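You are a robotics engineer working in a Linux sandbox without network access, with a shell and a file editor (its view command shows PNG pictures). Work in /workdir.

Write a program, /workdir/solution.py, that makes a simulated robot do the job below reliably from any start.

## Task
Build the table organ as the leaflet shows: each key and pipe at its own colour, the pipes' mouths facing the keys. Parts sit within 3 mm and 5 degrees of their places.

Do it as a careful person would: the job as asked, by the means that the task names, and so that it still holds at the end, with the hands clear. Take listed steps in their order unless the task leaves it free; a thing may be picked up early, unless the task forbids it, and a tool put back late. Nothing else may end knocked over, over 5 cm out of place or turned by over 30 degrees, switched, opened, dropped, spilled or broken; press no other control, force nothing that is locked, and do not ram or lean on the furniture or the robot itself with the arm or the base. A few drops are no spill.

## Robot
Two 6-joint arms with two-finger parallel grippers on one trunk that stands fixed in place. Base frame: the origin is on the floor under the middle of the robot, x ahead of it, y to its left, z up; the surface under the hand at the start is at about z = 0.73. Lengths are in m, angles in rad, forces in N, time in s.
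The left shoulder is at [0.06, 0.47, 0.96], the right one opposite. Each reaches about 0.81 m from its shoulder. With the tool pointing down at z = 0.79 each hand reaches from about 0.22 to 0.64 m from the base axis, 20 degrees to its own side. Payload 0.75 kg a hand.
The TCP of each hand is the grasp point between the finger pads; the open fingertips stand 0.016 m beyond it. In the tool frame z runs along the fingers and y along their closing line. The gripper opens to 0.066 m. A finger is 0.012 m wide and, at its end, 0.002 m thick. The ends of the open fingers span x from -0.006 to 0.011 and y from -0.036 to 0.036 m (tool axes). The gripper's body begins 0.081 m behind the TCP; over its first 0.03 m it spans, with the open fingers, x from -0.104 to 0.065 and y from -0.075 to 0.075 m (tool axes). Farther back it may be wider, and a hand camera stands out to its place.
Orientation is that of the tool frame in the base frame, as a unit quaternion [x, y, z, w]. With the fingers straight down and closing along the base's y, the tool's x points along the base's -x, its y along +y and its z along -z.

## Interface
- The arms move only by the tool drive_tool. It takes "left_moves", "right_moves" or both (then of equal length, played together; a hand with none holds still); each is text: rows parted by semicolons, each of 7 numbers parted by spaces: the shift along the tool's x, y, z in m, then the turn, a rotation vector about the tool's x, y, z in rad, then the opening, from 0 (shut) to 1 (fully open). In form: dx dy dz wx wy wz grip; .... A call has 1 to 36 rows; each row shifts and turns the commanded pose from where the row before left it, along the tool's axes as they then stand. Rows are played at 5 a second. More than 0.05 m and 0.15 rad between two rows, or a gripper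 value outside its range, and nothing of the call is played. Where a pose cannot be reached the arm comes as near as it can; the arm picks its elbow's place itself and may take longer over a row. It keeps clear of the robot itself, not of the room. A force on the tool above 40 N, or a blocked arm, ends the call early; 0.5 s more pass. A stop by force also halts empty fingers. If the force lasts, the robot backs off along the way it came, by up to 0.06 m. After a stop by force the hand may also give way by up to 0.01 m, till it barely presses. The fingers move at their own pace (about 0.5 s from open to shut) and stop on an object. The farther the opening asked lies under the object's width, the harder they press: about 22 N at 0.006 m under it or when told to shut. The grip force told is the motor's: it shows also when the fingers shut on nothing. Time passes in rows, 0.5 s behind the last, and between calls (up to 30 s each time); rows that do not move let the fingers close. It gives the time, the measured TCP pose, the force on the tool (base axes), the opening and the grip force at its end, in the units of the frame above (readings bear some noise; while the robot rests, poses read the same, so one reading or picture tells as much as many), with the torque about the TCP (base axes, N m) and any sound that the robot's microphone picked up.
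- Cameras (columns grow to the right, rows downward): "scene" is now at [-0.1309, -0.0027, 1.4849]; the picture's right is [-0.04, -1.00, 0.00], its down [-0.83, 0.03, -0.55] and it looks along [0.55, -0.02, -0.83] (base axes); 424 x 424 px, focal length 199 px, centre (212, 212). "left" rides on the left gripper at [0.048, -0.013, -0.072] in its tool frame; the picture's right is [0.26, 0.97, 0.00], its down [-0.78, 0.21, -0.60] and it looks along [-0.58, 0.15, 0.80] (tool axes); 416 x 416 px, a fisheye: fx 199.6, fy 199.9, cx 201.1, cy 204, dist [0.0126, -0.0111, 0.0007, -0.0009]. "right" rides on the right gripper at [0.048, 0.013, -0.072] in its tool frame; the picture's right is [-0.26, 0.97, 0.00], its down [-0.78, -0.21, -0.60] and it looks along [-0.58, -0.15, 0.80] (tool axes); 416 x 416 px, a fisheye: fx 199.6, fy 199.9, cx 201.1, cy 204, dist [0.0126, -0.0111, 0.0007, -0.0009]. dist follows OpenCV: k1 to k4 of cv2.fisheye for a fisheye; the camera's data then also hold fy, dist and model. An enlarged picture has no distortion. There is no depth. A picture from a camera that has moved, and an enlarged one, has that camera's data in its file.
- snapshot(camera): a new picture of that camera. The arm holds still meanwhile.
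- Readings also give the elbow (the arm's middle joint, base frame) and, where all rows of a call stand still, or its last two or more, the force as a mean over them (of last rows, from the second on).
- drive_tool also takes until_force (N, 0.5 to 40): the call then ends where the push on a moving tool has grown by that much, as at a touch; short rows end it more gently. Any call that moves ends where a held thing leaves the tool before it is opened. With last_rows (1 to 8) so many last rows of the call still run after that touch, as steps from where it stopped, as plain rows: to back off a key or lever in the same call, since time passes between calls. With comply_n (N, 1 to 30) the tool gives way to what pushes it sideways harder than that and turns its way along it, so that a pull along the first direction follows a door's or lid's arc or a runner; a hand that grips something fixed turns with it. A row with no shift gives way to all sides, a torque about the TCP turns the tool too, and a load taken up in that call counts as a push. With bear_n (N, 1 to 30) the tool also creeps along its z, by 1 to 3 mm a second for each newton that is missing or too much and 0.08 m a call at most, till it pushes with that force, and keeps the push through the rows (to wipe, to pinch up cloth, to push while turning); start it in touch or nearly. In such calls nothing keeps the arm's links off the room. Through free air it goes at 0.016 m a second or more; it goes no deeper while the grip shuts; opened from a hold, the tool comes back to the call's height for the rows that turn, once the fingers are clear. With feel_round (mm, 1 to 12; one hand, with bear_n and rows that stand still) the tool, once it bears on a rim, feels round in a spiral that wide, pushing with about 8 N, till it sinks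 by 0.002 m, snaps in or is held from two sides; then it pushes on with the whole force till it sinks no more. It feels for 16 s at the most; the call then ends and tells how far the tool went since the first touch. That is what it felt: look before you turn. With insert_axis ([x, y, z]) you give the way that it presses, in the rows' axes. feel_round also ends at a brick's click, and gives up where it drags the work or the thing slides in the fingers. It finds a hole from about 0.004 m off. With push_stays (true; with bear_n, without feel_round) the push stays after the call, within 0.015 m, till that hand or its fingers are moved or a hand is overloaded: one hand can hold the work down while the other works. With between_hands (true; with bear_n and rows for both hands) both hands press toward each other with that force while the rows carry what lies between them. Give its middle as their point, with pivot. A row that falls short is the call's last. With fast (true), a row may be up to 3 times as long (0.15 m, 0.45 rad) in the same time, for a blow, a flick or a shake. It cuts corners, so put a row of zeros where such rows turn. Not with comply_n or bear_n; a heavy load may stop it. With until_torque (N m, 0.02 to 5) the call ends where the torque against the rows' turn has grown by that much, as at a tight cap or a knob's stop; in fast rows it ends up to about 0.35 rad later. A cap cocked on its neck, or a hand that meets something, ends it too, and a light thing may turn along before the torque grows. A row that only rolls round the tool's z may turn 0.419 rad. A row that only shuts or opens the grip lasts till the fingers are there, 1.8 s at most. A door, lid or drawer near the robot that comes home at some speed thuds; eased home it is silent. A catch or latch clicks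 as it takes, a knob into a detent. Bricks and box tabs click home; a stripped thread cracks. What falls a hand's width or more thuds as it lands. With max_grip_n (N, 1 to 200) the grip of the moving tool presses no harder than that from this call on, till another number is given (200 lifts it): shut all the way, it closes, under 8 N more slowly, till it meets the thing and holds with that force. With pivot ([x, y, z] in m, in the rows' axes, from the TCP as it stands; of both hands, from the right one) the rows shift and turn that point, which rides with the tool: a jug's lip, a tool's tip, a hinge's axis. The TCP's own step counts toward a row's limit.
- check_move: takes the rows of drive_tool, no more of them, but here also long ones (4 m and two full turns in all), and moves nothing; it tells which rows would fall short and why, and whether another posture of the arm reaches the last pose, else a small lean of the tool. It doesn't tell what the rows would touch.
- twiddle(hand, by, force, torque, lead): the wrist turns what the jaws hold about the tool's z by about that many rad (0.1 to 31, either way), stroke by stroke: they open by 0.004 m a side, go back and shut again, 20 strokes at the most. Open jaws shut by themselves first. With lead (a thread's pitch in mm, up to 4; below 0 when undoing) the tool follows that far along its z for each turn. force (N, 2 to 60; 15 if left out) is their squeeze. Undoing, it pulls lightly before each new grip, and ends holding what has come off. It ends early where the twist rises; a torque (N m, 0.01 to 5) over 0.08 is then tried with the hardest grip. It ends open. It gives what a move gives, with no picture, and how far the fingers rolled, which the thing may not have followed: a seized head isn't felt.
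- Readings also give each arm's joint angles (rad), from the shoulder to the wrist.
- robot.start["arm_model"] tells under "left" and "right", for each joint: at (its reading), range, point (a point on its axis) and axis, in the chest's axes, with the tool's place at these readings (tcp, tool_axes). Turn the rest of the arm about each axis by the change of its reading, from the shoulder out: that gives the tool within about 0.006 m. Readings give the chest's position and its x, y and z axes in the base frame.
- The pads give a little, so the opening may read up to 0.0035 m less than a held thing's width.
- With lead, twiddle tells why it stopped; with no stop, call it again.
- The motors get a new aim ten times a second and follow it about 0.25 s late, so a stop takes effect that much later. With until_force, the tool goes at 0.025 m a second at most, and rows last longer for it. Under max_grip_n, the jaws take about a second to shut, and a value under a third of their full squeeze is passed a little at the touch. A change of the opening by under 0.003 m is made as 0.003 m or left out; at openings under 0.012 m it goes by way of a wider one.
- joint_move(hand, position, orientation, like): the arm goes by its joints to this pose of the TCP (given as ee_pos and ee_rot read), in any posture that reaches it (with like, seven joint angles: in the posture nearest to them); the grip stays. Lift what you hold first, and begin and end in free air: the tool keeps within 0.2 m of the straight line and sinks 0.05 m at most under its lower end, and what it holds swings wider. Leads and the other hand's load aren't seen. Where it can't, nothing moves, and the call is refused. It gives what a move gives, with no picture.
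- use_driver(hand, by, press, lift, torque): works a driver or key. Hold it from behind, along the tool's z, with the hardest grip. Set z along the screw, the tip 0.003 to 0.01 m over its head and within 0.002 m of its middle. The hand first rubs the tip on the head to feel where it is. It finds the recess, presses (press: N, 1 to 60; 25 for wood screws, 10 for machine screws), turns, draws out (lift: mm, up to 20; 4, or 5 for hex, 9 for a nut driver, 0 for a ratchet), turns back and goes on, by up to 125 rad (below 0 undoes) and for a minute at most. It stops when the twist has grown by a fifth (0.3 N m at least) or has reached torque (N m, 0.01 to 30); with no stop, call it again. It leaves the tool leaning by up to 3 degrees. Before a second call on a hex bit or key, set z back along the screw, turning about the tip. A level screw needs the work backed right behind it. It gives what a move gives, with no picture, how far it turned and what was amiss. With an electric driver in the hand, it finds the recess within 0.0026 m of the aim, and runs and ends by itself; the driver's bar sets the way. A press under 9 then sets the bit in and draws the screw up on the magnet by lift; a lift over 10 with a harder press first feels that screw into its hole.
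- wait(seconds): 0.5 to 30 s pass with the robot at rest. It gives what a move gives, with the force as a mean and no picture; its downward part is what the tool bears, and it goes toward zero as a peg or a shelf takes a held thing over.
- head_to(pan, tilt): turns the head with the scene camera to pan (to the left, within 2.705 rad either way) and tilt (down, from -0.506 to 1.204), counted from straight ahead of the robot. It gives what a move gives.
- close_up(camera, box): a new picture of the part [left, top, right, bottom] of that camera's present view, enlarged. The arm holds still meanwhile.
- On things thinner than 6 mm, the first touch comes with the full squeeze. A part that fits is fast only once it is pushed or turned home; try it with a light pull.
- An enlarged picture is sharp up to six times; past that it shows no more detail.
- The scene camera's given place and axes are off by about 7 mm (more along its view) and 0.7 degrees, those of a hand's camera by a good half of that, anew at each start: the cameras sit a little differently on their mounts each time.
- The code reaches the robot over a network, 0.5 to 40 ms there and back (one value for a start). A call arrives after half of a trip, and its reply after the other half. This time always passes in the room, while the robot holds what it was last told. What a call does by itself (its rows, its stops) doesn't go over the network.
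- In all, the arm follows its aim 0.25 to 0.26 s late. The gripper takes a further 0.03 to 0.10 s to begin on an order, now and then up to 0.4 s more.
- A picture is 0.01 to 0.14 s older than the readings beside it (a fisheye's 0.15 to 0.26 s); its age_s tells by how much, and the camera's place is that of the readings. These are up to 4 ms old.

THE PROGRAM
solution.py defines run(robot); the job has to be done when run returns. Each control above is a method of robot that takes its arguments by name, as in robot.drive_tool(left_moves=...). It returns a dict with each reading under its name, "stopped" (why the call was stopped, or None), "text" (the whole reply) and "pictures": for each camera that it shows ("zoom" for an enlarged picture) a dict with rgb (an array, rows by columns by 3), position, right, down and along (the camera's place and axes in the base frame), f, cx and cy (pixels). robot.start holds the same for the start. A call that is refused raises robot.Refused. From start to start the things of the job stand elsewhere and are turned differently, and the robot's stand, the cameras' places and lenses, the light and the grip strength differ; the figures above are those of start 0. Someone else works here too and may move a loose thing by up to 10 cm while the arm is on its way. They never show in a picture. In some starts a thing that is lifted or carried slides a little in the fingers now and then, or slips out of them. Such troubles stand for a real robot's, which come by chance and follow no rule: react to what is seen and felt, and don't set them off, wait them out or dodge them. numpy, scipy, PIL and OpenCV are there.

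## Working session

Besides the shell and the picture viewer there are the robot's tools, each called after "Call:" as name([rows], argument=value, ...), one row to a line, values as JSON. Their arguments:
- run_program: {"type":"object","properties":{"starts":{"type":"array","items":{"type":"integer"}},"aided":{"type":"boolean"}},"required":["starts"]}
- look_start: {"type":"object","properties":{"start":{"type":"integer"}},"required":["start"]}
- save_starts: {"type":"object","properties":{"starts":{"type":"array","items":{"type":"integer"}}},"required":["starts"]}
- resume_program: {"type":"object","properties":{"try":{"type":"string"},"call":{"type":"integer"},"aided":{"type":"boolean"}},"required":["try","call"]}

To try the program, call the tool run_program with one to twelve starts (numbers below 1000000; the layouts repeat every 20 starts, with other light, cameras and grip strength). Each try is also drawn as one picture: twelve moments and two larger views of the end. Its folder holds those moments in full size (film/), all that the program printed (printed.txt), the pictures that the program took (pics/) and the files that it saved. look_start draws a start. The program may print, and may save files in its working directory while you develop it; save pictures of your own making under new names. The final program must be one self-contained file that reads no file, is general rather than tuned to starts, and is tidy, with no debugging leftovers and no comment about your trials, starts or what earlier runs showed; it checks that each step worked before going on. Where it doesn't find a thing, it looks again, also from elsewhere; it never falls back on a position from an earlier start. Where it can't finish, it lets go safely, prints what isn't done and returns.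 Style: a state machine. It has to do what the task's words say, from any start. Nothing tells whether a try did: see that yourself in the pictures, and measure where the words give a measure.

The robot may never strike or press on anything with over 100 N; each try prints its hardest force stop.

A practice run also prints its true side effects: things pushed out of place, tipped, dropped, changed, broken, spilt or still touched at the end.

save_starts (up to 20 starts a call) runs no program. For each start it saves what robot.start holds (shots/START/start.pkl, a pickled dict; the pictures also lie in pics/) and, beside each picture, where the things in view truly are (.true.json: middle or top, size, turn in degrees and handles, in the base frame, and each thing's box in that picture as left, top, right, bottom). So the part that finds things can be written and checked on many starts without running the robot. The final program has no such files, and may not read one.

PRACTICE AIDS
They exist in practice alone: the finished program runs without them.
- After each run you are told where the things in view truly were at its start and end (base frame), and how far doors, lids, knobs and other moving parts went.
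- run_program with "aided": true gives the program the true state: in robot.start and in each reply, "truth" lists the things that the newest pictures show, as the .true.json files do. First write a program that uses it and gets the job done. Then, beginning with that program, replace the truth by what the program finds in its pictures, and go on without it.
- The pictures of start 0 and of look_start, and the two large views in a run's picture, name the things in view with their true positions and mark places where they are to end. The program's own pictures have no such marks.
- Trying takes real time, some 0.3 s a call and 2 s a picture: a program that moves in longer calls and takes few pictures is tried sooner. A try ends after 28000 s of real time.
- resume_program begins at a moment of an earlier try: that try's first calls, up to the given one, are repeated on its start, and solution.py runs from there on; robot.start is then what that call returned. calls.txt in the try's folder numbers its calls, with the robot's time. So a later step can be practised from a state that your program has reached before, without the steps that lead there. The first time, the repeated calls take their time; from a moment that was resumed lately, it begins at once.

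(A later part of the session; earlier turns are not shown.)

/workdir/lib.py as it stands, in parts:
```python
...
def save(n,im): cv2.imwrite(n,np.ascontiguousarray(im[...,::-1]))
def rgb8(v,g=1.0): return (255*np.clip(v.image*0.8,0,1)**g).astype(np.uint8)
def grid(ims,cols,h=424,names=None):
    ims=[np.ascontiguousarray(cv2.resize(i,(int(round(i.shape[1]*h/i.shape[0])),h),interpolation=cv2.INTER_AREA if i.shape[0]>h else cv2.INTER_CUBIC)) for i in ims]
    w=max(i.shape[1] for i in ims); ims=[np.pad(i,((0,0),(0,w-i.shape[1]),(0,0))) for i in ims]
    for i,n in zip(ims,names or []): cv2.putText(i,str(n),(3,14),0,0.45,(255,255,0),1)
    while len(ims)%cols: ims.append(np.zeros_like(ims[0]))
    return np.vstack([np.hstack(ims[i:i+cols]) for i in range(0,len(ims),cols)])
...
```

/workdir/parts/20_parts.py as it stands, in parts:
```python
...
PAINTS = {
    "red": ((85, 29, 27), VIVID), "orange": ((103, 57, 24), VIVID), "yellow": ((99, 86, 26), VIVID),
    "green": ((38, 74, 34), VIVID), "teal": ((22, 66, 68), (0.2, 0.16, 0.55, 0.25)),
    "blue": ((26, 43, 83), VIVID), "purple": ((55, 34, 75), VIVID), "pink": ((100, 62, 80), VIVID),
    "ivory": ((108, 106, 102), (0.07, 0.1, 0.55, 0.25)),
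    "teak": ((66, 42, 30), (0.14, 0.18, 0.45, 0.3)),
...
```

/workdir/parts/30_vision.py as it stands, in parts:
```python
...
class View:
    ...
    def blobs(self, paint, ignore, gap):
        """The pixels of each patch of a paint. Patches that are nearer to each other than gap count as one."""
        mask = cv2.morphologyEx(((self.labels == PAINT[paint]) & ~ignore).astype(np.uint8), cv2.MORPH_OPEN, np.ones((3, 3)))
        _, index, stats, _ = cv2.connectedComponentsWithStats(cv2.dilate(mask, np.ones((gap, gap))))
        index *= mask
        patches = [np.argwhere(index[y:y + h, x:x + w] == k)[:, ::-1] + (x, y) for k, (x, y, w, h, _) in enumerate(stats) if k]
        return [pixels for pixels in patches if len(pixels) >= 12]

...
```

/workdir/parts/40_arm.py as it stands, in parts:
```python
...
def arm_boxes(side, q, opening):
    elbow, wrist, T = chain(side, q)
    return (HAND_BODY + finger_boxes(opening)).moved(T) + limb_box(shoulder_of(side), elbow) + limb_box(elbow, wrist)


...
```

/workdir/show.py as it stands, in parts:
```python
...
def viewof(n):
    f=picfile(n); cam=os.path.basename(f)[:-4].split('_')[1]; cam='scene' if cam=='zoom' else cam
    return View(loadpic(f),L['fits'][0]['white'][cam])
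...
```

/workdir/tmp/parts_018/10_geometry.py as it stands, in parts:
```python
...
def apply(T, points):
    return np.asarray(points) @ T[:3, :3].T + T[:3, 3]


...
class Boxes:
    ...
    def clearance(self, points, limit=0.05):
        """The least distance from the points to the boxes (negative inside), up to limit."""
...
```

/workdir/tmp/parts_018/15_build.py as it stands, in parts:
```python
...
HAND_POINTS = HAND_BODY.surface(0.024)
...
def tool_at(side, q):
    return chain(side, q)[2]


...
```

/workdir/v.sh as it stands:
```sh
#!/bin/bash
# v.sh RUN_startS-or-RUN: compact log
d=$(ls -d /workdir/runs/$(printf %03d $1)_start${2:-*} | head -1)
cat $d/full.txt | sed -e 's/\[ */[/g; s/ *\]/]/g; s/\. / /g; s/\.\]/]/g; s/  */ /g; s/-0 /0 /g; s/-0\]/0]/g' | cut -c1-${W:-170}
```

```bash
cd /workdir && grep -n "snapshot\|close_up" runs/021_start30/calls.txt | sed -n '12,34p' | awk '{print $1}' | cut -d: -f2 | tr '\n' ' '; python - <<'P'
import sys; sys.argv=['x','21.30']
exec(open('show.py').read().split("if __name__")[0])
ns=[n for n in _pc if 66<n<100][:7]; print(ns)
ims=[rgb8(viewof(n),0.8) for n in [67]+ns[2:5]+[240,252]]
save('tmp/show.png',grid(ims,3,500,[67]+ns[2:5]+[240,252]))
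P
```

```text
60 65 66 67 68 72 75 78 84 87 98 106 109 118 121 123 124 125 134 137 141 150 151 [67, 68, 72, 75, 78, 84, 87]
```

View /workdir/tmp/show.png

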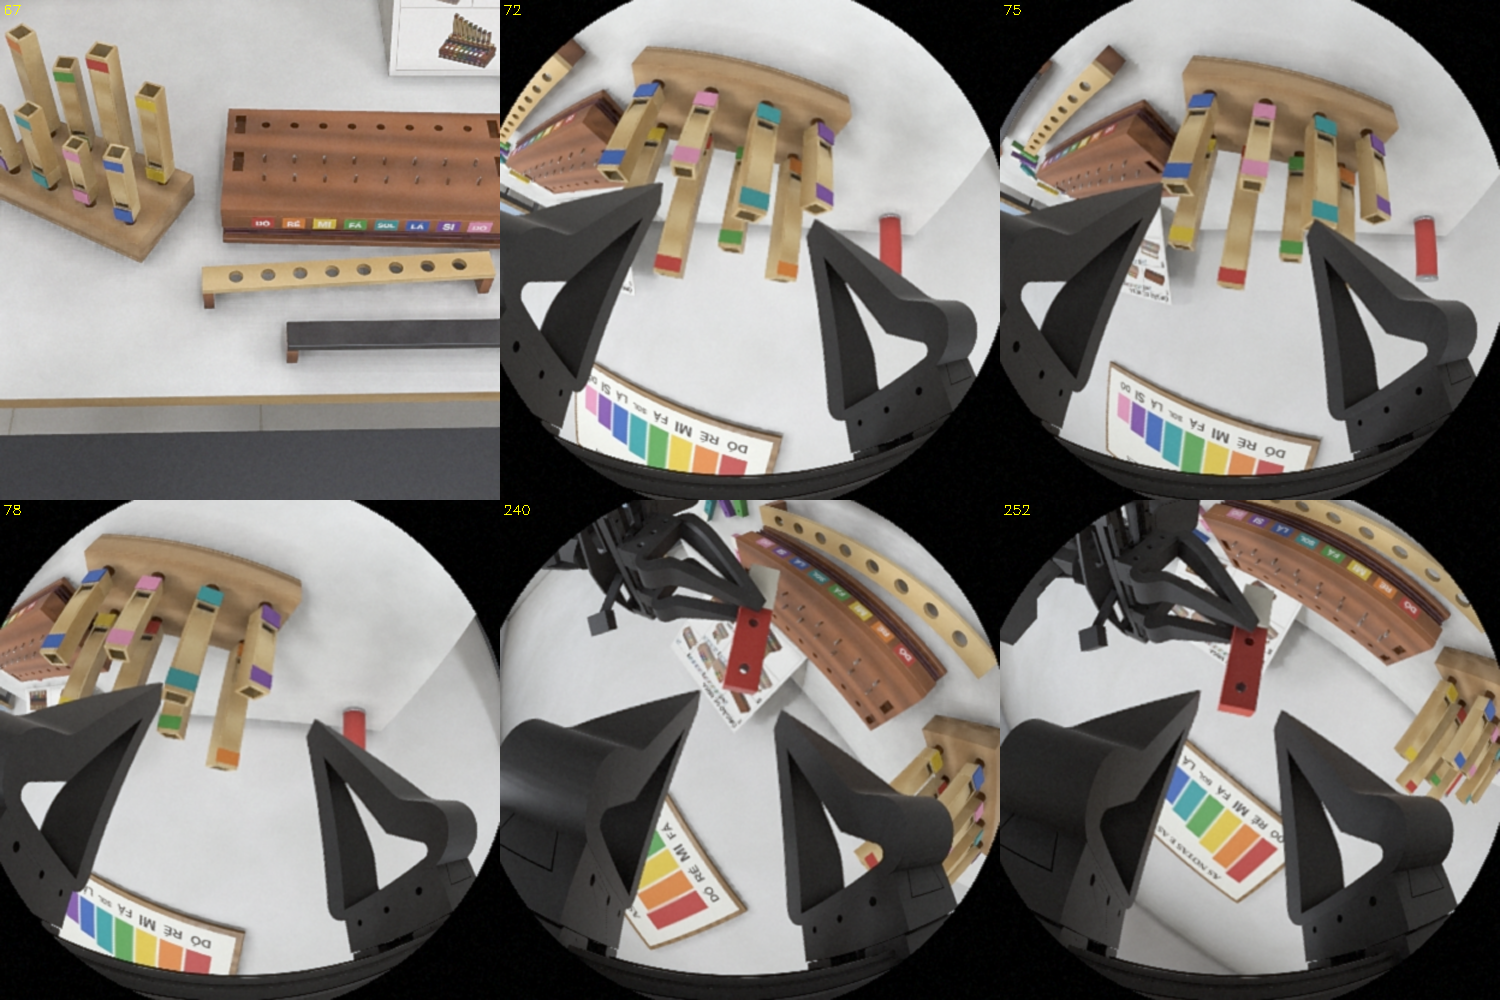

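```bash
cd /workdir && tail -2 runs/021_start*/full.txt | cut -c1-200; python - <<'P'
import sys; sys.argv=['x','21.30']
exec(open('show.py').read().split("if __name__")[0])
for f in L['fits']:
    if f['name']=='orange pipe' and f['pic']<125: print(f['pic'],'%.2f'%f['share'],f['found'],(f['cam']@f['T'])[:3,3].round(3),f['truth'] and f['truth'][0][:3,3].round(3))
for n in (66,67,72,78):
    v=viewof(n); print(n,[(len(b),b.mean(0).round()) for b in v.blobs('orange',np.zeros(v.labels.shape,bool),1)])
v=viewof(72); print((v.image[222:230:2,236:244:2]*100).round().reshape(-1,3)[:6], v.labels[220:232,234:246])
v=viewof(67); print(v.image.shape); 
ims=[]
for n in (67,72):
    v=viewof(n); lab=np.zeros(v.labels.shape+(3,),'u1')
    for k,p in enumerate(PAINTS): lab[v.labels==k]=np.minimum(np.array(PAINTS[p][0])*2.3,255)
    ims+=[rgb8(v,.8),lab]
save('tmp/show.png',grid(ims,2,600))
P
```

```text
13 0.16 13 [ 0.304 -0.053  0.706] [0.624 0.253 0.737]
13 0.10 11 [ 0.356 -0.059  0.733] [0.624 0.253 0.737]
13 0.07 8 [ 0.367 -0.029  0.737] [0.624 0.253 0.737]
13 0.07 8 [ 0.366 -0.027  0.737] [0.624 0.253 0.737]
68 0.07 8 [ 0.358 -0.031  0.736] [0.624 0.253 0.737]
68 0.10 9 [ 0.368 -0.035  0.736] [0.624 0.253 0.737]
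66 [(65, array([ 3., 26.]))]
67 [(60, array([243., 187.])), (46, array([257., 188.]))]
72 [(107, array([246., 137.])), (158, array([238., 224.])), (272, array([170., 383.]))]
78 [(39, array([200., 124.])), (182, array([189., 213.])), (278, array([141., 379.]))]
[[91. 49. 21.]
 [91. 50. 20.]
 [92. 50. 22.]
 [92. 51. 22.]
 [92. 51. 22.]
 [92. 50. 21.]] [[ 1  1  1  1  1  1  1  1  1  1  1  1]
 [ 1  1  1  1  1  1  1  1  1  1  1  1]
 [ 1  1  1  1  1  1  1  1  1  1  1  1]
 [ 1  1  1  1  1  1  1  1  1  1  1  1]
 [ 1  1  1  1  1  1  1  1  1  1  1  1]
 [ 1  1  1  1  1  1  1  1  1  1  1  1]
 [ 1  1  1  1  1  1  1  1  1  1  1  1]
 [ 1  1  1  1  1  1  1  1  1  1  1  1]
 [ 9  1  1  1  1  1  1  1  1  1  1  1]
 [10  9  9  9  9  9  1  1  1  1  1  1]
 [10 10 10 10 10 10 10  9  9  1  1  9]
 [10 10 10 10 10 10 10 10 10 10 10 10]]
(424, 424, 3)tail: option used in invalid context -- 2
```

View /workdir/tmp/show.png

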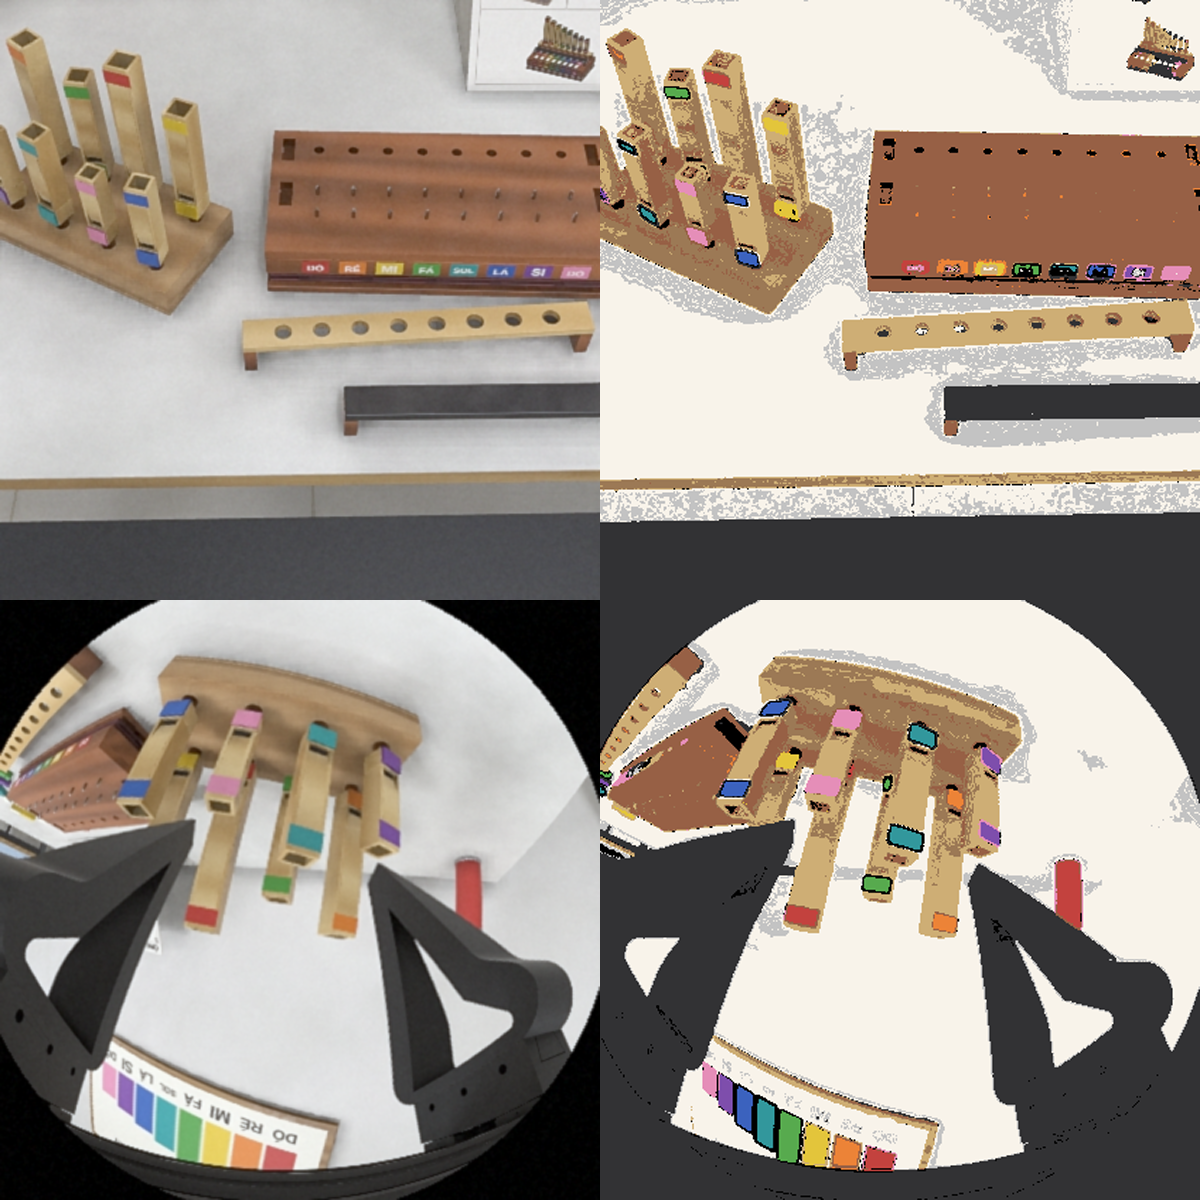

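```bash
cd /workdir && for s in 29 30 38; do tail -n1 runs/021_start$s/full.txt; done; W=160 ./v.sh 21 38 | grep -v "^ [0-9]" | head -130 | cut -c1-160
```

```text
real 1366s cpu 201s
real 1123s cpu 167s
real 1213s cpu 173s
survey [12] missing [] chest [530.18 -20.41] -176.4
calibrated [70] [array([-13., -12., 9., 21., -20., 34]), array([-6., -8., 6., 28., -34., -21])] [array([0.9, -1.9, -4.1, -1 , 2.5, 5.2]), array([5.9, -4 , -5.9,
survey [73] missing [] chest [534.7 -12.36] -176.3
pull [73] right tip[170 -8 -7] z[0 0 -1] x[0 1 0] q[1 0.9 1 0 1.2 -0.7] gap7 cost0.18 [-74.99 -0.65]
aside [73] pipe rack left tip[0 0 28] z[0 0 -1] x[1 0 0] q[1.1 0.9 1.1 0 1.2 2.6] gap16 cost0.00
 closed [91] w31.1 off [1.4 0.2 -1 -0.4 0.4 0]
 set down [103] [317.95 328.69 821.78]
survey [112] missing [] chest [534.71 -12.35] -176.3
pull [112] right tip[170 -8 -7] z[0 0 -1] x[0 1 0] q[1 0.9 1 0 1.2 -0.7] gap7 cost0.18 [-74.99 -0.64]
 closed [128] w10.4 off [0.6 -0.5 0.2 0.2 -0.1 -0.1]
survey [140] missing [] chest [474.97 -20.82] -177.1
pull [140] right tip[170 -8 -7] z[0 0 -1] x[0 1 0] q[1.1 0.7 1.3 0 1.1 -0.5] gap7 cost0.18 [-35 -0.07]
 closed [156] w10.4 off [-0.4 0.5 0.2 0 0.1 0]
survey [167] missing [] chest [453.07 -25.44] -177.1
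Setback: no hand can reach the place of the red key.
survey [173] missing [] chest [453.05 -25.41] -177.1
Setback: no hand can reach the place of the red key.
survey [179] missing [] chest [453.05 -25.44] -177.1
Setback: no hand can reach the place of the red key.
survey [185] missing [] chest [453.05 -25.46] -177.1
Setback: no hand can reach the place of the red key.
survey [191] missing [] chest [453.05 -25.44] -177.1
[194 199s] orange key: right tip[0 32 7] z[0 -0.6 -0.8] x[0 -0.8 0.6] q[0 0.5 2.2 0.3 1 0.2] gap16 cost0.29
 closed [207] w18.9 off [0.5 0.3 1.1 0.3 0.3 0.1]
 next [210] right tip[0 31 6] z[0 -0.6 -0.8] x[0 -0.8 0.6] q[0.6 1.1 0.6 0.6 1.1 1.9] gap9 cost1.92
Setback: the orange key doesn't go in.
 next [236] right tip[0 31 6] z[0 -0.6 -0.8] x[0 -0.8 0.6] q[0.6 1.1 0.6 0.6 1.1 1.9] gap9 cost2.49
 onchest 262 orange key [0.4 -0.2 0 0.1 0 0] 0.91/103 0.91/106 
[265 269s] yellow key: right tip[0 32 7] z[0 -0.4 -0.9] x[0 -0.9 0.4] q[-0.3 0.8 1.5 0.1 1.3 0.3] gap16 cost0.24
 closed [282] w18.9 off [-0.8 0.2 0.2 0 0 -0.3]
 next [285] right tip[0 33 6] z[0 -0.4 -0.9] x[0 -0.9 0.4] q[0.7 1 0.8 0.4 1.1 2.1] gap9 cost0.71
 onchest 305 yellow key [0 0.7 -0.1 0 0 -0.5] 1.00/98 1.00/102 
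[308 310s] green key: right tip[0 10 7] z[0 -0.4 -0.9] x[0 -0.9 0.4] q[0.4 0.4 2.3 0.6 0.7 0.6] gap16 cost0.11
 closed [320] w18.9 off [-0.6 1.2 0 -0.3 0.8 0.2]
 next [323] right tip[0 10 6] z[0 -0.4 -0.9] x[0 -0.9 0.4] q[0.7 0.9 0.9 0.4 1 2.1] gap9 cost0.53
 onchest 348 green key [-0.3 0.3 -0.1 0 0 -0.4] 0.93/119 0.89/90 
[351 347s] teal key: right tip[0 32 7] z[0 -0.4 -0.9] x[0 -0.9 0.4] q[0.3 0.3 2.6 -1.2 0.5 -0.6] gap16 cost0.31
 closed [370] w18.9 off [-0.2 -0.5 0.6 0.3 0.2 0.1]
 next [373] right tip[0 32 6] z[0 -0.4 -0.9] x[0 -0.9 0.4] q[0.8 0.8 1.3 0.4 0.9 2] gap9 cost0.62
 onchest 403 teal key [-0.5 -0.8 -0.2 0.1 -0.1 -0.4] 0.98/120 1.00/121 
[406 395s] blue key: right tip[0 -14 6] z[0 -0.2 -1] x[0 -1 0.2] q[0.2 0.6 1.8 0 1 -0.1] gap16 cost0.07
 closed [420] w18.9 off [0.7 0.4 0.4 0 0.6 0.2]
 nofit 423 blue key 0.43 53
 nofit 423 blue key 0.43 53
Setback: the blue key isn't in the hand as it should be.
 next [423] right tip[0 -15 5] z[0 -0.2 -1] x[0 -1 0.2] q[0.9 0.9 1 0.2 1.1 2.4] gap9 cost1.18
 onchest 453 blue key [-0.2 -0.9 -0.2 0 0 -0.6] 0.93/117 0.83/105 
[456 437s] purple key: right tip[0 32 5] z[0 0 -1] x[0 1 0] q[0.4 0.4 2.2 0 0.5 0.3] gap16 cost0.10
 closed [471] w18.9 off [-1.4 -0.2 0.1 -0.1 -0.8 0.2]
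 next [474] right tip[0 30 4] z[0 0 -1] x[0 1 0] q[1 0.8 1.1 0 1.2 -0.6] gap9 cost0.38
 onchest 497 purple key [-0.5 0.5 -0.3 0.1 0 -0.1] 0.78/76 0.75/80 
[500 474s] pink key: right tip[0 10 5] z[0 0 -1] x[0 -1 0] q[0.5 0.7 1.6 0 0.9 1.1] gap16 cost0.05
 closed [514] w18.9 off [1 -0.7 0.4 0.3 0.5 -0.5]
 next [517] right tip[0 10 3] z[0 0 -1] x[0 -1 0] q[1.1 0.8 1.1 0 1.2 2.6] gap9 cost0.52
 onchest 540 pink key [-0.1 0.1 0.2 0 0 0] 0.83/105 0.84/88 
[543 510s] key rail: left tip[0 0 25] z[0 -0.2 -1] x[1 0 0] q[1.1 0.6 1.7 0.2 0.9 2.5] gap16 cost0.76
 REFUSED 561 joint_move it found no way there; nothing moved
Setback: a move of the left arm was refused: it found no way there; nothing moved.
survey [571] missing [] chest [453.05 -25.45] -177.1
[574 543s] key rail: left tip[-36 0 25] z[0 -0.2 -1] x[-1 0 0] q[1.1 0.6 1.8 0.2 0.9 -0.7] gap16 cost0.85
 closed [589] w31.8 off [0.2 -0.2 0 -0.1 -0.2 0.1]
 set down [601] [513.92 458.61 818.39]
survey [607] missing [] chest [453.05 -25.48] -177.1
[610 580s] key rail: left tip[-36 0 24] z[0.3 0 -1] x[1 0 0.3] q[-0.1 0.5 1.9 0.3 0.5 2.3] gap16 cost0.14
 closed [622] w31.1 off [1.2 -0.1 -0.1 -0.1 0.1 0]
 next [625] left tip[-35 0 25] z[0.3 0 -1] x[1 0 0.3] q[1 1 0.8 -0.2 1.2 -2] gap14 cost1.70
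 onchest 672 key rail [0.2 -0.2 0.1 0 0 0] 0.87/186 0.95/201 
[675 633s] pipe rack: left tip[0 0 31] z[-0.5 0 -0.9] x[-0.9 0 0.5] q[0.7 0.5 2 -0.4 1.1 -0.4] gap16 cost0.09
 closed [688] w31.1 off [-1.2 0.7 -0.9 -0.4 0.5 0]
 next [691] left tip[1 0 31] z[-0.5 0 -0.9] x[-0.9 0 0.5] q[0.9 0.4 1.6 0.6 0.6 2.3] gap14 cost0.36 | right tip[-36 0 31] z[0.7 0 -0.7] x[0.7 0 0.7] q[0.7 0.5 1
 closed [712] w31.1 off [-0.7 0.6 -1.4 -0.5 0.1 0]
 next [722] right tip[-37 0 32] z[0.7 0 -0.7] x[0.7 0 0.7] q[1.1 0.6 1.7 -1.1 0.7 -1.3] gap14 cost0.79
 onchest 753 pipe rack [0 0.3 0 0 0 0] 0.93/376 0.93/375 
[756 716s] red pipe: left tip[0 0 192] z[0.3 0 -0.9] x[-0.9 0 -0.3] q[0.4 0.5 1.2 0.2 1.1 -0.7] gap16 cost0.09
 closed [777] w24.8 off [0.9 0.5 1.1 0.4 0 -0.2]
 next [780] left tip[0 0 190] z[0.3 0 -0.9] x[-0.9 0 -0.3] q[0.8 0.6 1.1 0.8 1.3 -0.4] gap14 cost0.93 | right tip[0 0 153] z[-0.9 0 -0.4] x[-0.4 0 0.9] q[0.6 0.
 closed [802] w24.8 off [0.5 -0.3 -1.1 -0.1 0.3 -0.3]
 next [810] right tip[1 0 154] z[-0.9 0 -0.4] x[-0.4 0 0.9] q[0.9 0.7 1.4 -1.4 0.7 -1.4] gap14 cost0.94
 onchest 832 red pipe [-0.2 0.1 -0.5 -0.1 -0.1 0.3] 0.81/124 0.78/116 
[835 797s] orange pipe: left tip[0 0 175] z[0.3 0 -0.9] x[0.9 0 0.3] q[0.2 0.3 1.6 0.4 1.1 1.8] gap16 cost0.09
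 closed [853] w24.1 off [0.1 -1 -0.4 0 0.1 -0.2]
 next [856] left tip[0 0 174] z[0.3 0 -0.9] x[0.9 0 0.3] q[0.7 0.2 1.9 1.4 0.6 0.4] gap14 cost0.94 | right tip[0 0 136] z[-0.9 0 -0.4] x[-0.4 0 0.9] q[1.2 0.5 1
 closed [879] w24.1 off [0.9 0 -0.1 0.2 -0.2 0.1]
 next [888] right tip[-1 0 137] z[-0.9 0 -0.4] x[-0.4 0 0.9] q[0.9 0.6 1.5 -1.5 0.8 -1.2] gap14 cost0.93
 onchest 907 orange pipe [-0.3 -0.1 -0.7 -0.1 -0.3 0] 0.70/103 0.68/100 
[910 873s] yellow pipe: left tip[0 0 161] z[0.6 0 -0.8] x[-0.8 0 -0.6] q[0.4 0.6 1.3 0.5 0.8 -0.9] gap16 cost0.17
 closed [930] w23.3 off [1.1 1.2 -0.2 -0.2 -0.2 -0.3]
 next [933] left tip[-2 0 161] z[0.6 0 -0.8] x[-0.8 0 -0.6] q[1 0.6 1.8 -0.2 -0.7 -0.9] gap14 cost0.75 | right tip[0 0 120] z[-0.8 0 -0.6] x[-0.6 0 0.8] q[1 0.2
 closed [957] w23.3 off [-0.3 0.5 0 0 0.2 0.1]
 next [964] right tip[0 0 120] z[-0.8 0 -0.6] x[-0.6 0 0.8] q[0.9 0.6 1.5 -1.1 0.8 -1.6] gap14 cost0.67
 onchest 987 yellow pipe [-0.3 0 -0.2 -0.2 0.1 -0.7] 0.91/111 0.91/112 
[990 954s] green pipe: left tip[0 0 153] z[0.3 0 -0.9] x[0.9 0 0.3] q[0.3 0.4 1.6 0.2 0.8 2.6] gap16 cost0.09
 closed [1011] w22.6 off [-1.4 0.8 1.3 -0.1 -0.5 0.6]
 next [1014] left tip[-1 0 151] z[0.3 0 -0.9] x[0.9 0 0.3] q[0.7 0.6 1.3 1.1 0.8 1.2] gap14 cost1.04 | right tip[0 0 113] z[-0.8 0 -0.6] x[-0.6 0 0.8] q[0.9 0.4
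 closed [1034] w22.6 off [-0.7 0.5 -0.2 -0.3 -0.3 0.5]
 next [1043] right tip[1 0 112] z[-0.8 0 -0.6] x[-0.6 0 0.8] q[1 0.5 1.6 -1.1 0.8 -1.5] gap14 cost0.67
 onchest 1070 green pipe [-0.3 0 0.1 -1.6 -0.5 -0.4] 0.88/124 0.88/129 BAD
 onchest 1076 green pipe [-0.2 0 0.3 -1.5 -0.6 -0.2] 0.93/62 0.85/81 
[1079 1046s] teal pipe: left tip[0 -5 123] z[0 0.9 -0.4] x[0 0.4 0.9] q[0.9 0.5 2.1 -1.6 1 -0.7] gap16 cost0.58
 closed [1094] w21.8 off [0.1 0 -0.1 0.3 0.1 -0.2]
 next [1097] left tip[0 -4 123] z[0 0.9 -0.4] x[0 0.4 0.9] q[0.8 0.7 1.3 1.5 0.7 1.3] gap9 cost1.15
 onchest 1122 teal pipe [-0.2 0 0.4 0.3 0.3 0.2] 0.78/119 0.78/119 
[1125 1093s] blue pipe: left tip[0 0 129] z[0.3 0 -0.9] x[-0.9 0 -0.3] q[0.6 0.6 1.3 0.2 0.9 -0.4] gap16 cost0.09
 closed [1140] w20.7 off [-1.1 -0.4 -0.7 -0.2 -0.2 0.1]
 next [1143] left tip[1 0 129] z[0.3 0 -0.9] x[-0.9 0 -0.3] q[0.6 0 2.2 -1.5 -0.6 0.1] gap14 cost1.09 | right tip[0 0 89] z[-0.8 0 -0.6] x[-0.6 0 0.8] q[1.3 0.7
 REFUSED 1145 joint_move it found no way there; nothing moved
 REFUSED 1161 joint_move it found no way there; nothing moved
Setback: a move of the right arm was refused: it found no way there; nothing moved.
 next [1162] left tip[1 0 130] z[0.3 0 -0.9] x[-0.9 0 -0.3] q[0.5 0.3 1.7 1 0.9 -2.5] gap14 cost0.84 | right tip[0 0 89] z[-0.9 0 -0.4] x[-0.4 0 0.9] q[1.2 0.7 
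 REFUSED 1164 joint_move it found no way there; nothing moved
 REFUSED 1166 joint_move it found no way there; nothing moved
 closed [1187] w20.7 off [0.3 -0.2 -0.5 -0.2 -0.1 0.2]
 next [1195] right tip[0 0 90] z[-0.9 0 -0.4] x[-0.4 0 0.9] q[1.2 0.5 1.9 -1.6 1 -0.8] gap14 cost1.29
 onchest 1218 blue pipe [-0.2 -0.1 0.1 -0.2 0 -0.7] 0.75/94 0.72/91 
[1221 1194s] purple pipe: left tip[0 -5 101] z[0 0.8 -0.6] x[0 0.6 0.8] q[0.8 0.3 2.3 -1.7 0.6 -0.7] gap16 cost0.41
 closed [1240] w20.0 off [-1 -0.1 -0.2 -0.3 0.2 0.1]
 next [1243] left tip[0 -5 100] z[0 0.8 -0.6] x[0 0.6 0.8] q[0.9 0.6 1.5 1.1 0.5 1.7] gap5 cost1.66
 onchest 1270 purple pipe [-0.2 0.3 0.2 0.2 0.3 0] 0.79/99 0.82/102 
[1273 1250s] pink pipe: left tip[0 0 115] z[0 0.6 -0.8] x[0 0.8 0.6] q[0.8 0.6 1.6 -0.7 1 -1.4] gap16 cost0.17
 closed [1287] w19.2 off [-0.6 0.3 -0.5 -0.6 -0.3 0.3]
 next [1290] left tip[0 -1 115] z[0 0.6 -0.8] x[0 0.8 0.6] q[1 0.6 1.3 0.4 0.7 2.4] gap5 cost1.71
 onchest 1315 pink pipe [-0.1 0 -0.2 0.1 0.1 -1.5] 0.83/78 0.86/80 
 onchest 1321 orange key [0.1 -0.2 -0.1 0 0 0.3] 0.95/37 0.97/38 
 onchest 1321 yellow key [-0.3 0.3 0.1 0 0 0.2] 0.96/52 0.91/49 
 onchest 1321 green key [-0.4 0.5 0.1 0 0 0] 0.78/42 0.95/36 
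 onchest 1321 teal key [-0.4 -0.3 0.2 0 0 -0.4] 0.93/51 0.93/40 
 onchest 1321 blue key [0 -0.2 0 0 0.1 -0.2] 1.00/43 0.95/42 
 onchest 1321 purple key [0 0.2 0 0 0 0.3] 0.94/44 0.96/45 
 onchest 1321 pink key [0.4 0.2 -0.1 0 0.1 0.4] 0.96/45 0.96/44 
 onchest 1321 key rail [0.1 -0.5 0 0.1 0 0] 0.93/157 0.93/157 
```

```bash
cd /workdir && python - <<'P'
import sys; sys.argv=['x','21.30']
exec(open('show.py').read().split("if __name__")[0])
last={}
for m in L['moves']:
    last[m[0]]=m[3]
    if 250<=m[5]<=293 and len(last)==2:
        s=m[0]; o='left' if s=='right' else 'right'
        d=arm_boxes(o,last[o],.03).clearance(apply(tool_at(s,m[3]),HAND_POINTS),.3)
        print(m[5],s,m[3].round(2),tool_at(s,m[3])[:3,3].round(3),tool_at(s,m[3])[:3,2].round(1),'to other %.3f'%d)
P
```

```text
250 left [ 1.44  0.5   1.71 -1.78  0.92  2.52] [ 0.285 -0.059  0.965] [ 0.8 -0.5 -0.2] to other 0.121
251 left [ 1.44  0.51  1.71 -1.78  0.92  2.53] [ 0.285 -0.06   0.967] [ 0.8 -0.5 -0.2] to other 0.121
253 right [ 0.61  0.27  2.36  2.34  1.12 -0.16] [ 0.344 -0.113  0.957] [ 0.3  1.  -0.1] to other 0.090
254 right [ 0.7  -0.25  2.26  1.99  0.68  0.47] [ 0.304 -0.112  1.12 ] [ 0.2  1.  -0.1] to other 0.115
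255 right [0.52 0.15 1.81 1.23 0.96 0.26] [ 0.389 -0.104  1.039] [-0.   0.9 -0.5] to other 0.138
256 right [0.33 0.55 1.36 0.47 1.23 0.04] [ 0.502 -0.226  0.902] [-0.1  0.4 -0.9] to other 0.220
257 right [0.72 0.66 1.34 0.33 1.03 1.24] [ 0.422 -0.08   0.846] [-0.1  0.3 -1. ] to other 0.069
258 right [0.91 0.71 1.33 0.26 0.94 1.84] [ 0.36  -0.016  0.819] [-0.1  0.3 -1. ] to other 0.016
259 right [1.01 0.74 1.32 0.23 0.9  2.14] [0.323 0.013 0.806] [-0.1  0.3 -1. ] to other -0.000
260 right [1.03 0.75 1.32 0.22 0.88 2.22] [0.313 0.021 0.804] [-0.   0.3 -1. ] to other -0.002
261 left [ 1.45  0.51  1.71 -1.79  0.92  2.53] [ 0.284 -0.062  0.966] [ 0.8 -0.5 -0.2] to other 0.033
262 left [ 1.52  0.43  1.81 -1.75  0.99  2.55] [ 0.252 -0.04   0.976] [ 0.8 -0.5 -0.2] to other 0.065
263 right [1.03 0.7  1.31 0.21 0.94 2.23] [0.312 0.019 0.827] [-0.   0.3 -1. ] to other 0.012
264 right [0.98 0.72 1.29 0.01 0.66 2.34] [0.394 0.035 0.841] [ 0.2  0.4 -0.9] to other 0.043
265 right [1.04 0.77 1.25 0.08 0.78 2.46] [0.352 0.044 0.816] [ 0.1  0.3 -0.9] to other 0.023
266 left [ 1.52  0.43  1.81 -1.75  0.99  2.55] [ 0.251 -0.039  0.977] [ 0.8 -0.5 -0.2] to other 0.074
267 left [ 1.6   0.36  1.89 -1.69  1.06  2.55] [ 0.219 -0.018  0.986] [ 0.9 -0.5 -0.2] to other 0.112
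268 right [0.47 0.5  1.28 0.04 0.85 1.39] [ 0.58  -0.196  0.957] [ 0.4  0.3 -0.9] to other 0.291
269 right [-0.08  0.24  1.31  0.01  0.92  0.3 ] [ 0.612 -0.514  1.09 ] [ 0.6 -0.  -0.8] to other 0.300
270 right [-0.64 -0.03  1.34 -0.01  0.99 -0.79] [ 0.451 -0.764  1.207] [ 0.6 -0.5 -0.7] to other 0.300
271 right [-1.2  -0.3   1.37 -0.03  1.05 -1.88] [ 0.201 -0.848  1.301] [ 0.3 -0.8 -0.5] to other 0.300
272 right [-0.6   0.01  1.28 -0.06  1.04 -2.09] [ 0.464 -0.76   1.206] [ 0.6 -0.5 -0.7] to other 0.300
273 right [-0.    0.32  1.18 -0.09  1.02 -2.31] [ 0.628 -0.486  1.086] [ 0.6 -0.1 -0.8] to other 0.300
274 right [ 0.6   0.63  1.07 -0.11  1.   -2.52] [ 0.572 -0.143  0.947] [ 0.4  0.2 -0.9] to other 0.205
275 right [ 0.91  0.78  1.03 -0.13  0.99 -2.62] [0.454 0.    0.871] [ 0.3  0.2 -0.9] to other 0.072
276 right [ 1.06  0.86  1.   -0.14  0.99 -2.68] [0.378 0.054 0.833] [ 0.2  0.2 -0.9] to other 0.033
277 right [ 0.5   0.65  1.16 -0.33  0.89 -1.44] [ 0.616 -0.22   0.919] [ 0.5 -0.  -0.9] to other 0.260
278 right [-0.05  0.44  1.31 -0.52  0.82 -0.19] [ 0.645 -0.571  1.003] [ 0.5 -0.4 -0.7] to other 0.300
279 right [-0.6   0.23  1.47 -0.71  0.72  1.05] [ 0.472 -0.857  1.082] [ 0.3 -0.7 -0.6] to other 0.300
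280 right [-0.03  0.41  1.35 -0.43  0.83  1.58] [ 0.633 -0.55   0.997] [ 0.5 -0.3 -0.8] to other 0.300
281 right [ 0.53  0.59  1.23 -0.15  0.93  2.11] [ 0.576 -0.193  0.921] [ 0.4  0.1 -0.9] to other 0.278
282 right [1.1  0.77 1.12 0.13 1.03 2.63] [0.306 0.057 0.844] [ 0.   0.2 -1. ] to other 0.025
283 right [1.09 0.85 1.16 0.14 0.9  2.61] [0.311 0.057 0.794] [ 0.   0.3 -1. ] to other 0.032
284 right [1.09 0.84 1.17 0.14 0.9  2.61] [0.311 0.057 0.795] [ 0.   0.3 -1. ] to other 0.032
285 right [1.09 0.84 1.17 0.14 0.9  2.61] [0.311 0.057 0.795] [ 0.   0.3 -1. ] to other 0.032
286 right [1.09 0.93 1.16 0.16 0.83 2.59] [0.311 0.057 0.751] [ 0.   0.3 -1. ] to other 0.032
287 right [1.09 0.93 1.16 0.16 0.83 2.59] [0.311 0.057 0.751] [ 0.   0.3 -1. ] to other 0.032
288 right [1.08 0.8  1.24 0.16 0.88 2.58] [0.31  0.044 0.8  ] [ 0.   0.3 -1. ] to other 0.031
289 left [ 1.75 -0.19  1.9  -1.4   1.05  2.35] [0.157 0.051 1.181] [ 0.8 -0.6 -0.2] to other 0.232
290 left [ 1.9  -0.73  1.9  -1.11  1.04  2.15] [0.127 0.19  1.311] [ 0.5 -0.8 -0.2] to other 0.300
291 left [ 1.99 -1.01  1.9  -0.98  1.03  2.06] [0.129 0.273 1.349] [ 0.4 -0.9 -0.1] to other 0.300
292 left [ 2.03 -1.14  1.9  -0.91  1.04  2.01] [0.135 0.316 1.358] [ 0.3 -1.   0. ] to other 0.300
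293 left [ 2.06 -1.28  1.9  -0.83  1.04  1.97] [0.146 0.361 1.364] [ 0.2 -1.   0.1] to other 0.300
```

```bash
cd /workdir && grep -l "left the tool" runs/*/full.txt runs/*/printed.txt 2>/dev/null; grep -H "has moved\|isn't where" runs/*/full.txt | cut -c1-100 | sort | uniq -c | tail -20; ls runs | tr '\n' ' '; python - <<'P'
import sys; sys.argv=['x','21.38']
exec(open('show.py').read().split("if __name__")[0])
last={}
for m in L['moves']:
    last[m[0]]=m[3]
    if (556<=m[5]<=562 or 1143<=m[5]<=1168) and len(last)==2:
        s=m[0]; o='left' if s=='right' else 'right'
        d=arm_boxes(o,last[o],.03).clearance(apply(tool_at(s,m[3]),HAND_POINTS),.3)
        print(m[5],s,m[3].round(2),tool_at(s,m[3])[:3,3].round(3),tool_at(s,m[3])[:3,2].round(1),'to other %.3f'%d)
P
```

```text
runs/015_start5/full.txt
runs/019_start9/full.txt
runs/021_start30/full.txt
runs/014_start5/printed.txt
runs/019_start9/printed.txt
runs/021_start30/printed.txt
     16 runs/015_start5/full.txt:Setback: the chest isn't where it was.
      4 runs/015_start5/full.txt:Setback: the key rail isn't where it was.
      2 runs/021_start30/full.txt:Setback: the red key isn't where it was.
002_start1 003_start0 004_start0 005_start1 006_start2 007_start2 008_start0 008_start1 008_start10 008_start14 008_start18 008_start3 008_start8 008_start9 009_start2 010_start3 011_start5 012_start5 013_start5 014_start5 015_start5 016_start5 017_start5 018_start0 019_start1 019_start9 021_start29 021_start30 021_start38 557 left [1.1  0.59 1.69 0.18 0.99 2.51] [0.225 0.082 0.784] [-0.2  0.  -1. ] to other 0.300
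558 left [1.1  0.6  1.7  0.18 0.97 2.52] [0.222 0.083 0.778] [-0.2  0.  -1. ] to other 0.300
559 left [1.1  0.6  1.7  0.18 0.96 2.52] [0.222 0.082 0.778] [-0.2  0.  -1. ] to other 0.300
561 left [1.1  0.6  1.7  0.19 0.96 2.51] [0.221 0.082 0.776] [-0.2  0.  -1. ] to other 0.300
562 left [1.09 0.53 1.67 0.17 1.07 2.52] [0.229 0.083 0.817] [-0.2  0.  -1. ] to other 0.300
1144 left [ 0.63  0.27  1.71 -0.7   0.21 -0.16] [0.544 0.152 1.006] [ 0.8 -0.4 -0.5] to other 0.300
1145 left [ 0.63  0.13  1.94 -1.12 -0.2  -0.01] [0.475 0.12  1.024] [ 0.6 -0.7 -0.4] to other 0.300
1146 left [ 0.64 -0.01  2.18 -1.48 -0.62  0.08] [0.346 0.11  1.006] [ 0.2 -0.9 -0.4] to other 0.300
1147 left [ 0.64 -0.01  2.18 -1.48 -0.63  0.08] [0.345 0.111 1.006] [ 0.2 -0.9 -0.4] to other 0.300
1149 right [-0.66 -0.36  1.73 -0.02  1.81 -0.65] [ 0.244 -0.62   1.121] [-0.  0. -1.] to other 0.300
1150 right [-0.13 -0.12  1.53  0.53  1.   -0.45] [ 0.517 -0.441  1.186] [ 0.7  0.3 -0.6] to other 0.300
1151 right [ 0.41  0.12  1.34  1.07  0.2  -0.22] [ 0.587 -0.203  1.289] [0.8 0.6 0. ] to other 0.300
1152 right [ 0.95  0.35  1.15  1.65 -0.6  -0.04] [ 0.516 -0.028  1.243] [0.9 0.3 0. ] to other 0.193
1153 right [ 1.49  0.59  0.96  2.22 -1.4   0.15] [0.261 0.069 1.066] [ 0.8  0.1 -0.6] to other 0.044
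1154 right [ 1.37  0.66  0.97  2.22 -1.28  0.15] [0.323 0.072 1.024] [ 0.8  0.1 -0.6] to other 0.025
1155 right [ 1.38  0.66  0.97  2.22 -1.27  0.15] [0.323 0.072 1.023] [ 0.8  0.1 -0.6] to other 0.025
1157 right [ 1.34  0.72  0.92  2.24 -1.25  0.13] [0.343 0.076 1.003] [ 0.8  0.1 -0.6] to other 0.033
1158 right [ 1.33  0.73  0.91  2.24 -1.24  0.12] [0.348 0.078 1.   ] [ 0.8  0.1 -0.6] to other 0.028
1159 right [ 1.33  0.73  0.91  2.24 -1.24  0.12] [0.348 0.078 1.001] [ 0.8  0.1 -0.6] to other 0.028
1161 right [ 1.33  0.73  0.91  2.23 -1.23  0.12] [0.349 0.079 1.   ] [ 0.8  0.1 -0.6] to other 0.028
1162 right [ 1.38  0.67  0.94  2.24 -1.29  0.12] [0.319 0.074 1.026] [ 0.8  0.1 -0.6] to other 0.021
1163 left [ 0.48 -0.2   2.29 -1.68 -0.76  0.21] [0.333 0.175 1.031] [ 0.2 -0.9 -0.4] to other 0.090
1164 left [ 0.49 -0.13  2.19 -1.26 -0.46 -0.23] [0.425 0.181 1.064] [ 0.6 -0.8 -0.3] to other 0.056
1165 left [ 0.49 -0.06  2.08 -0.83 -0.17 -0.68] [0.489 0.212 1.067] [ 0.8 -0.6 -0.3] to other 0.074
1166 left [ 0.5   0.01  1.97 -0.41  0.18 -1.11] [0.511 0.239 1.032] [ 0.8 -0.3 -0.5] to other 0.088
1167 left [ 0.52  0.08  1.86 -0.    0.43 -1.53] [0.497 0.222 1.001] [ 0.6 -0.3 -0.7] to other 0.080
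1168 left [ 0.53  0.22  1.64  0.85  1.03 -2.42] [0.405 0.117 1.015] [-0.  -0.7 -0.7] to other 0.040
```

```bash
cd /workdir && W=170 ./v.sh 21 29 | awk '/orange pipe:/{f=1} f' | head -60; sed -n '930,952p' runs/021_start29/calls.txt | tr '\n' ';'
```

```text
[838 811s] orange pipe: left tip[0 0 134] z[0.6 0 -0.8] x[-0.8 0 -0.6] q[0.1 0.6 1.4 0.7 1.2 -1.8] gap16 cost0.28
 closed [851] w24.5 off [1.3 0 -1.1 0.1 -0.4 0.1]
 next [854] left tip[1 -2 134] z[0.5 0 -0.8] x[-0.8 0 -0.5] q[1.2 0.8 0.9 -0.6 1.3 1.3] gap14 cost0.87
 862 [-8.5 -3.9 59.8] [-8.2 -3.8 59.8] rot [-0.1 0.6 -0.4] 0.95 0.73 0.97 0.92 true [-5 -4 60]
 866 [0.7 -0.2 48.3] [0.2 -0.4 48.3] rot [0.4 -1 0.3] 0.94 0.69 0.93 0.78 true [2 0 49]
 871 [0 0.6 45.2] [-0.1 0.5 45.2] rot [0.1 -0.1 -0.2] 0.94 0.69 0.97 0.90 true [3 1 46]
 875 [1.8 0.2 12] [1.5 0 12] rot [0.3 -0.5 0.5] 0.67 0.67 0.63 1.00 true [5 0 12]
Setback: the orange pipe doesn't go in.
 next [876] left tip[4 -1 135] z[0.5 0 -0.9] x[-0.9 0 -0.5] q[1.2 0.8 0.9 -0.5 1.3 1.3] gap14 cost1.63
 880 [-6.9 -3.2 60.1] [-6.1 -3.1 60.1] rot [-0.2 1.6 -0.9] 0.94 0.67 0.97 0.90 true [-2 -3 60]
 885 [-0.4 0 49.2] [-0.5 0 49.2] rot [0 -0.3 0.2] 0.94 0.71 0.96 0.81 true [2 1 49]
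 890 [0.4 0 45.3] [0.5 0.1 45.3] rot [-0.2 0.1 -0.1] 0.94 0.71 0.97 0.92 true [3 1 46]
 894 [2.6 -0.3 8.5] [2.3 0.1 8.5] rot [-0.7 -0.5 0] 0.95 0.71 0.95 0.97 true [4 2 9]
Setback: the orange pipe doesn't go in.
 next [895] left tip[4 -1 135] z[0.5 0 -0.9] x[-0.9 0 -0.5] q[1.2 0.8 0.9 -0.5 1.3 1.3] gap14 cost2.38
 899 [-7.3 -4.8 60.6] [-6.5 -4.9 60.6] rot [0.1 1.6 -0.7] 0.88 0.70 0.98 0.85 true [-2 -3 60]
 904 [-0.4 0.7 49.4] [-0.5 0.6 49.4] rot [0.2 -0.1 0.4] 0.89 0.66 0.94 0.87 true [2 2 49]
 909 [-0.3 0.7 44.2] [-0.4 0.6 44.2] rot [0.1 -0.2 0] 0.90 0.71 0.96 0.87 true [2 3 44]
 913 [2.2 -0.5 12.5] [1.8 0.5 12.5] rot [-2 -0.7 0.2] 0.73 0.67 0.64 1.00 true [5 1 13]
Setback: the orange pipe doesn't go in.
 next [914] left tip[3 -2 135] z[0.5 0 -0.9] x[-0.9 0 -0.5] q[1.2 0.8 0.9 -0.5 1.3 1.3] gap14 cost3.15
 918 [-7.7 -6.5 60.5] [-6.8 -6.3 60.4] rot [-0.4 1.7 -0.8] 0.91 0.70 0.96 0.92 true [-3 -5 60]
 923 [-0.2 -0.3 49.8] [-0.3 -0.4 49.8] rot [0.2 -0.3 0] 0.93 0.71 0.96 0.80 true [2 1 50]
 928 [1.7 1 43.4] [1.6 1 43.4] rot [0 -0.1 0.2] 0.91 0.68 0.93 0.86 true [4 2 44]
 933 [-0.8 0 47.4] [-0.7 0.1 47.4] rot [-0.1 0.1 0.1] 0.92 0.71 0.94 0.86 true [2 1 48]
 937 [1.1 0.2 13.9] [1.1 -0.1 13.9] rot [0.5 0 0.4] 0.63 0.67 0.63 0.97 true [5 -1 13]
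Setback: the orange pipe doesn't go in.
 set down [948] [352.06 220.9 812.66]
 TEXT 950 t: 935.0 left_ee_pos: [-0.0137, 0.1224, 1.1156] left_ee_rot: [0.555, 0.252, -0.457, 0.648] left_contact_force: [-0.6, -6.7, -1.8] left_ft_torque: [-0.11, -0.01,
 nofit 958 orange pipe 0.32 37
 nofit 958 orange pipe 0.32 37
 nofit 958 orange pipe 0.32 37
 nofit 958 orange pipe 0.32 37
 nofit 958 orange pipe 0.48 64
 nofit 958 orange pipe 0.49 63
 nofit 958 orange pipe 0.50 51
 nofit 958 orange pipe 0.49 51
survey [958] missing [] chest [458.17 -92.51] 1.3
[961 942s] yellow pipe: left tip[0 0 141] z[0.6 0 -0.8] x[0.8 0 0.6] q[0.4 0.7 1.3 0.6 0.9 1.9] gap16 cost0.27
 closed [976] w23.4 off [-0.2 1.5 0.5 -0.2 0.1 0]
 next [979] left tip[1 3 140] z[0.6 0 -0.8] x[0.8 0 0.6] q[1.2 0.8 0.9 -0.6 1.2 -1.8] gap14 cost1.57
 REFUSED 983 joint_move it found no way there; nothing moved
 988 [-3 3.5 61.6] [-2.7 3.3 61.6] rot [0.5 0.6 -0.1] 0.94 0.94 0.91 0.00 true [0 2 61]
 993 [-1.5 1.2 46.5] [-1.4 0.9 46.5] rot [0.5 0.2 -0.1] 0.96 0.94 0.92 0.00 true [1 0 46]
 997 [-0.4 0.9 44.8] [-0.4 0.7 44.8] rot [0.3 0 -0.2] 0.95 0.93 0.93 0.00 true [2 0 45]
 1001 [-1.8 -1.4 9.4] [-1.4 -0.5 9.4] rot [-1.8 0.8 -0.4] 0.83 0.94 0.88 0.00 true [2 -2 10]
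Setback: the yellow pipe doesn't go in.
 next [1002] left tip[0 3 140] z[0.6 0 -0.8] x[0.8 0 0.6] q[1.2 0.8 1 -0.6 1.2 -1.8] gap14 cost2.27
 1006 [-4 4 65.7] [-3.8 3.8 65.7] rot [0.3 0.3 -0.3] 0.94 0.94 0.88 0.00 true [-2 2 66]
 1011 [0 0.2 46.6] [-0.1 0.1 46.6] rot [0.2 -0.1 -0.2] 0.97 0.91 0.93 0.00 true [2 -1 47]
 1015 [-1.6 0.4 0] [-0.9 0.4 0] rot [0.1 1.3 -0.4] 0.96 0.95 0.93 0.00 true [2 -1 0]
 onchest 1019 yellow pipe [-0.1 0.1 -0.6 -0.2 -0.4 -0.5] 0.83/78 0.81/78 
[1022 1008s] green pipe: left tip[0 0 135] z[0.8 0 -0.6] x[0.6 0 0.8] q[0.2 0.5 1.8 1.3 0.7 1.2] gap16 cost0.36
 closed [1036] w22.7 off [-0.7 0.3 0.3 -0.1 -0.3 0.2]
 next [1039] left tip[0 3 134] z[0.8 0 -0.6] x[0.6 0 0.8] q[1.2 0.8 1 -0.9 1.1 -1.6] gap14 cost1.71
 1046 [-5.5 4.4 46.3] [-5 3.7 46.3] rot [1.5 1 0] 0.97 0.88 0.84 0.00 true [-3 1 46]
 1051 [-11.2 -1.5 52.1] [-9.5 -0.4 52.1] rot [-2 3.2 -0.1] 0.96 0.52 0.84 0.00 true [1 -2 50]
 1056 [14.2 2.7 45] [12.4 1.6 44.9] rot [2.1 -3.4 0.4] 0.95 0.93 0.86 0.00 true [11 -2 44]
 1061 [-1.8 -2 44] [-1.8 -1.7 44] rot [-0.5 0 -0.1] 0.95 0.86 0.85 0.00 true [0 -2 44]
 1066 [-8.2 -0.6 46.7] [-7.1 0.2 46.6] rot [-1.5 2.3 0] 0.95 0.57 0.83 0.00 true [1 -1 45]
930 903.5 s joint_move;931 904.5 s wait;932 904.6 s close_up;933 904.7 s snapshot;934 909.2 s drive_tool;935 910.3 s wait;936 910.3 s close_up;937 910.9 s snapshot;938 914.5 s drive_tool;939 917.5 s joint_move;940 919.0 s joint_move;941 920.6 s joint_move;942 922.1 s joint_move;943 923.4 s joint_move;944 924.2 s joint_move;945 925.2 s wait;946 928.4 s drive_tool;947 929.9 s drive_tool;948 931.9 s drive_tool;949 933.5 s joint_move;950 935.0 s joint_move;951 936.5 s joint_move;952 938.1 s joint_move;
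```

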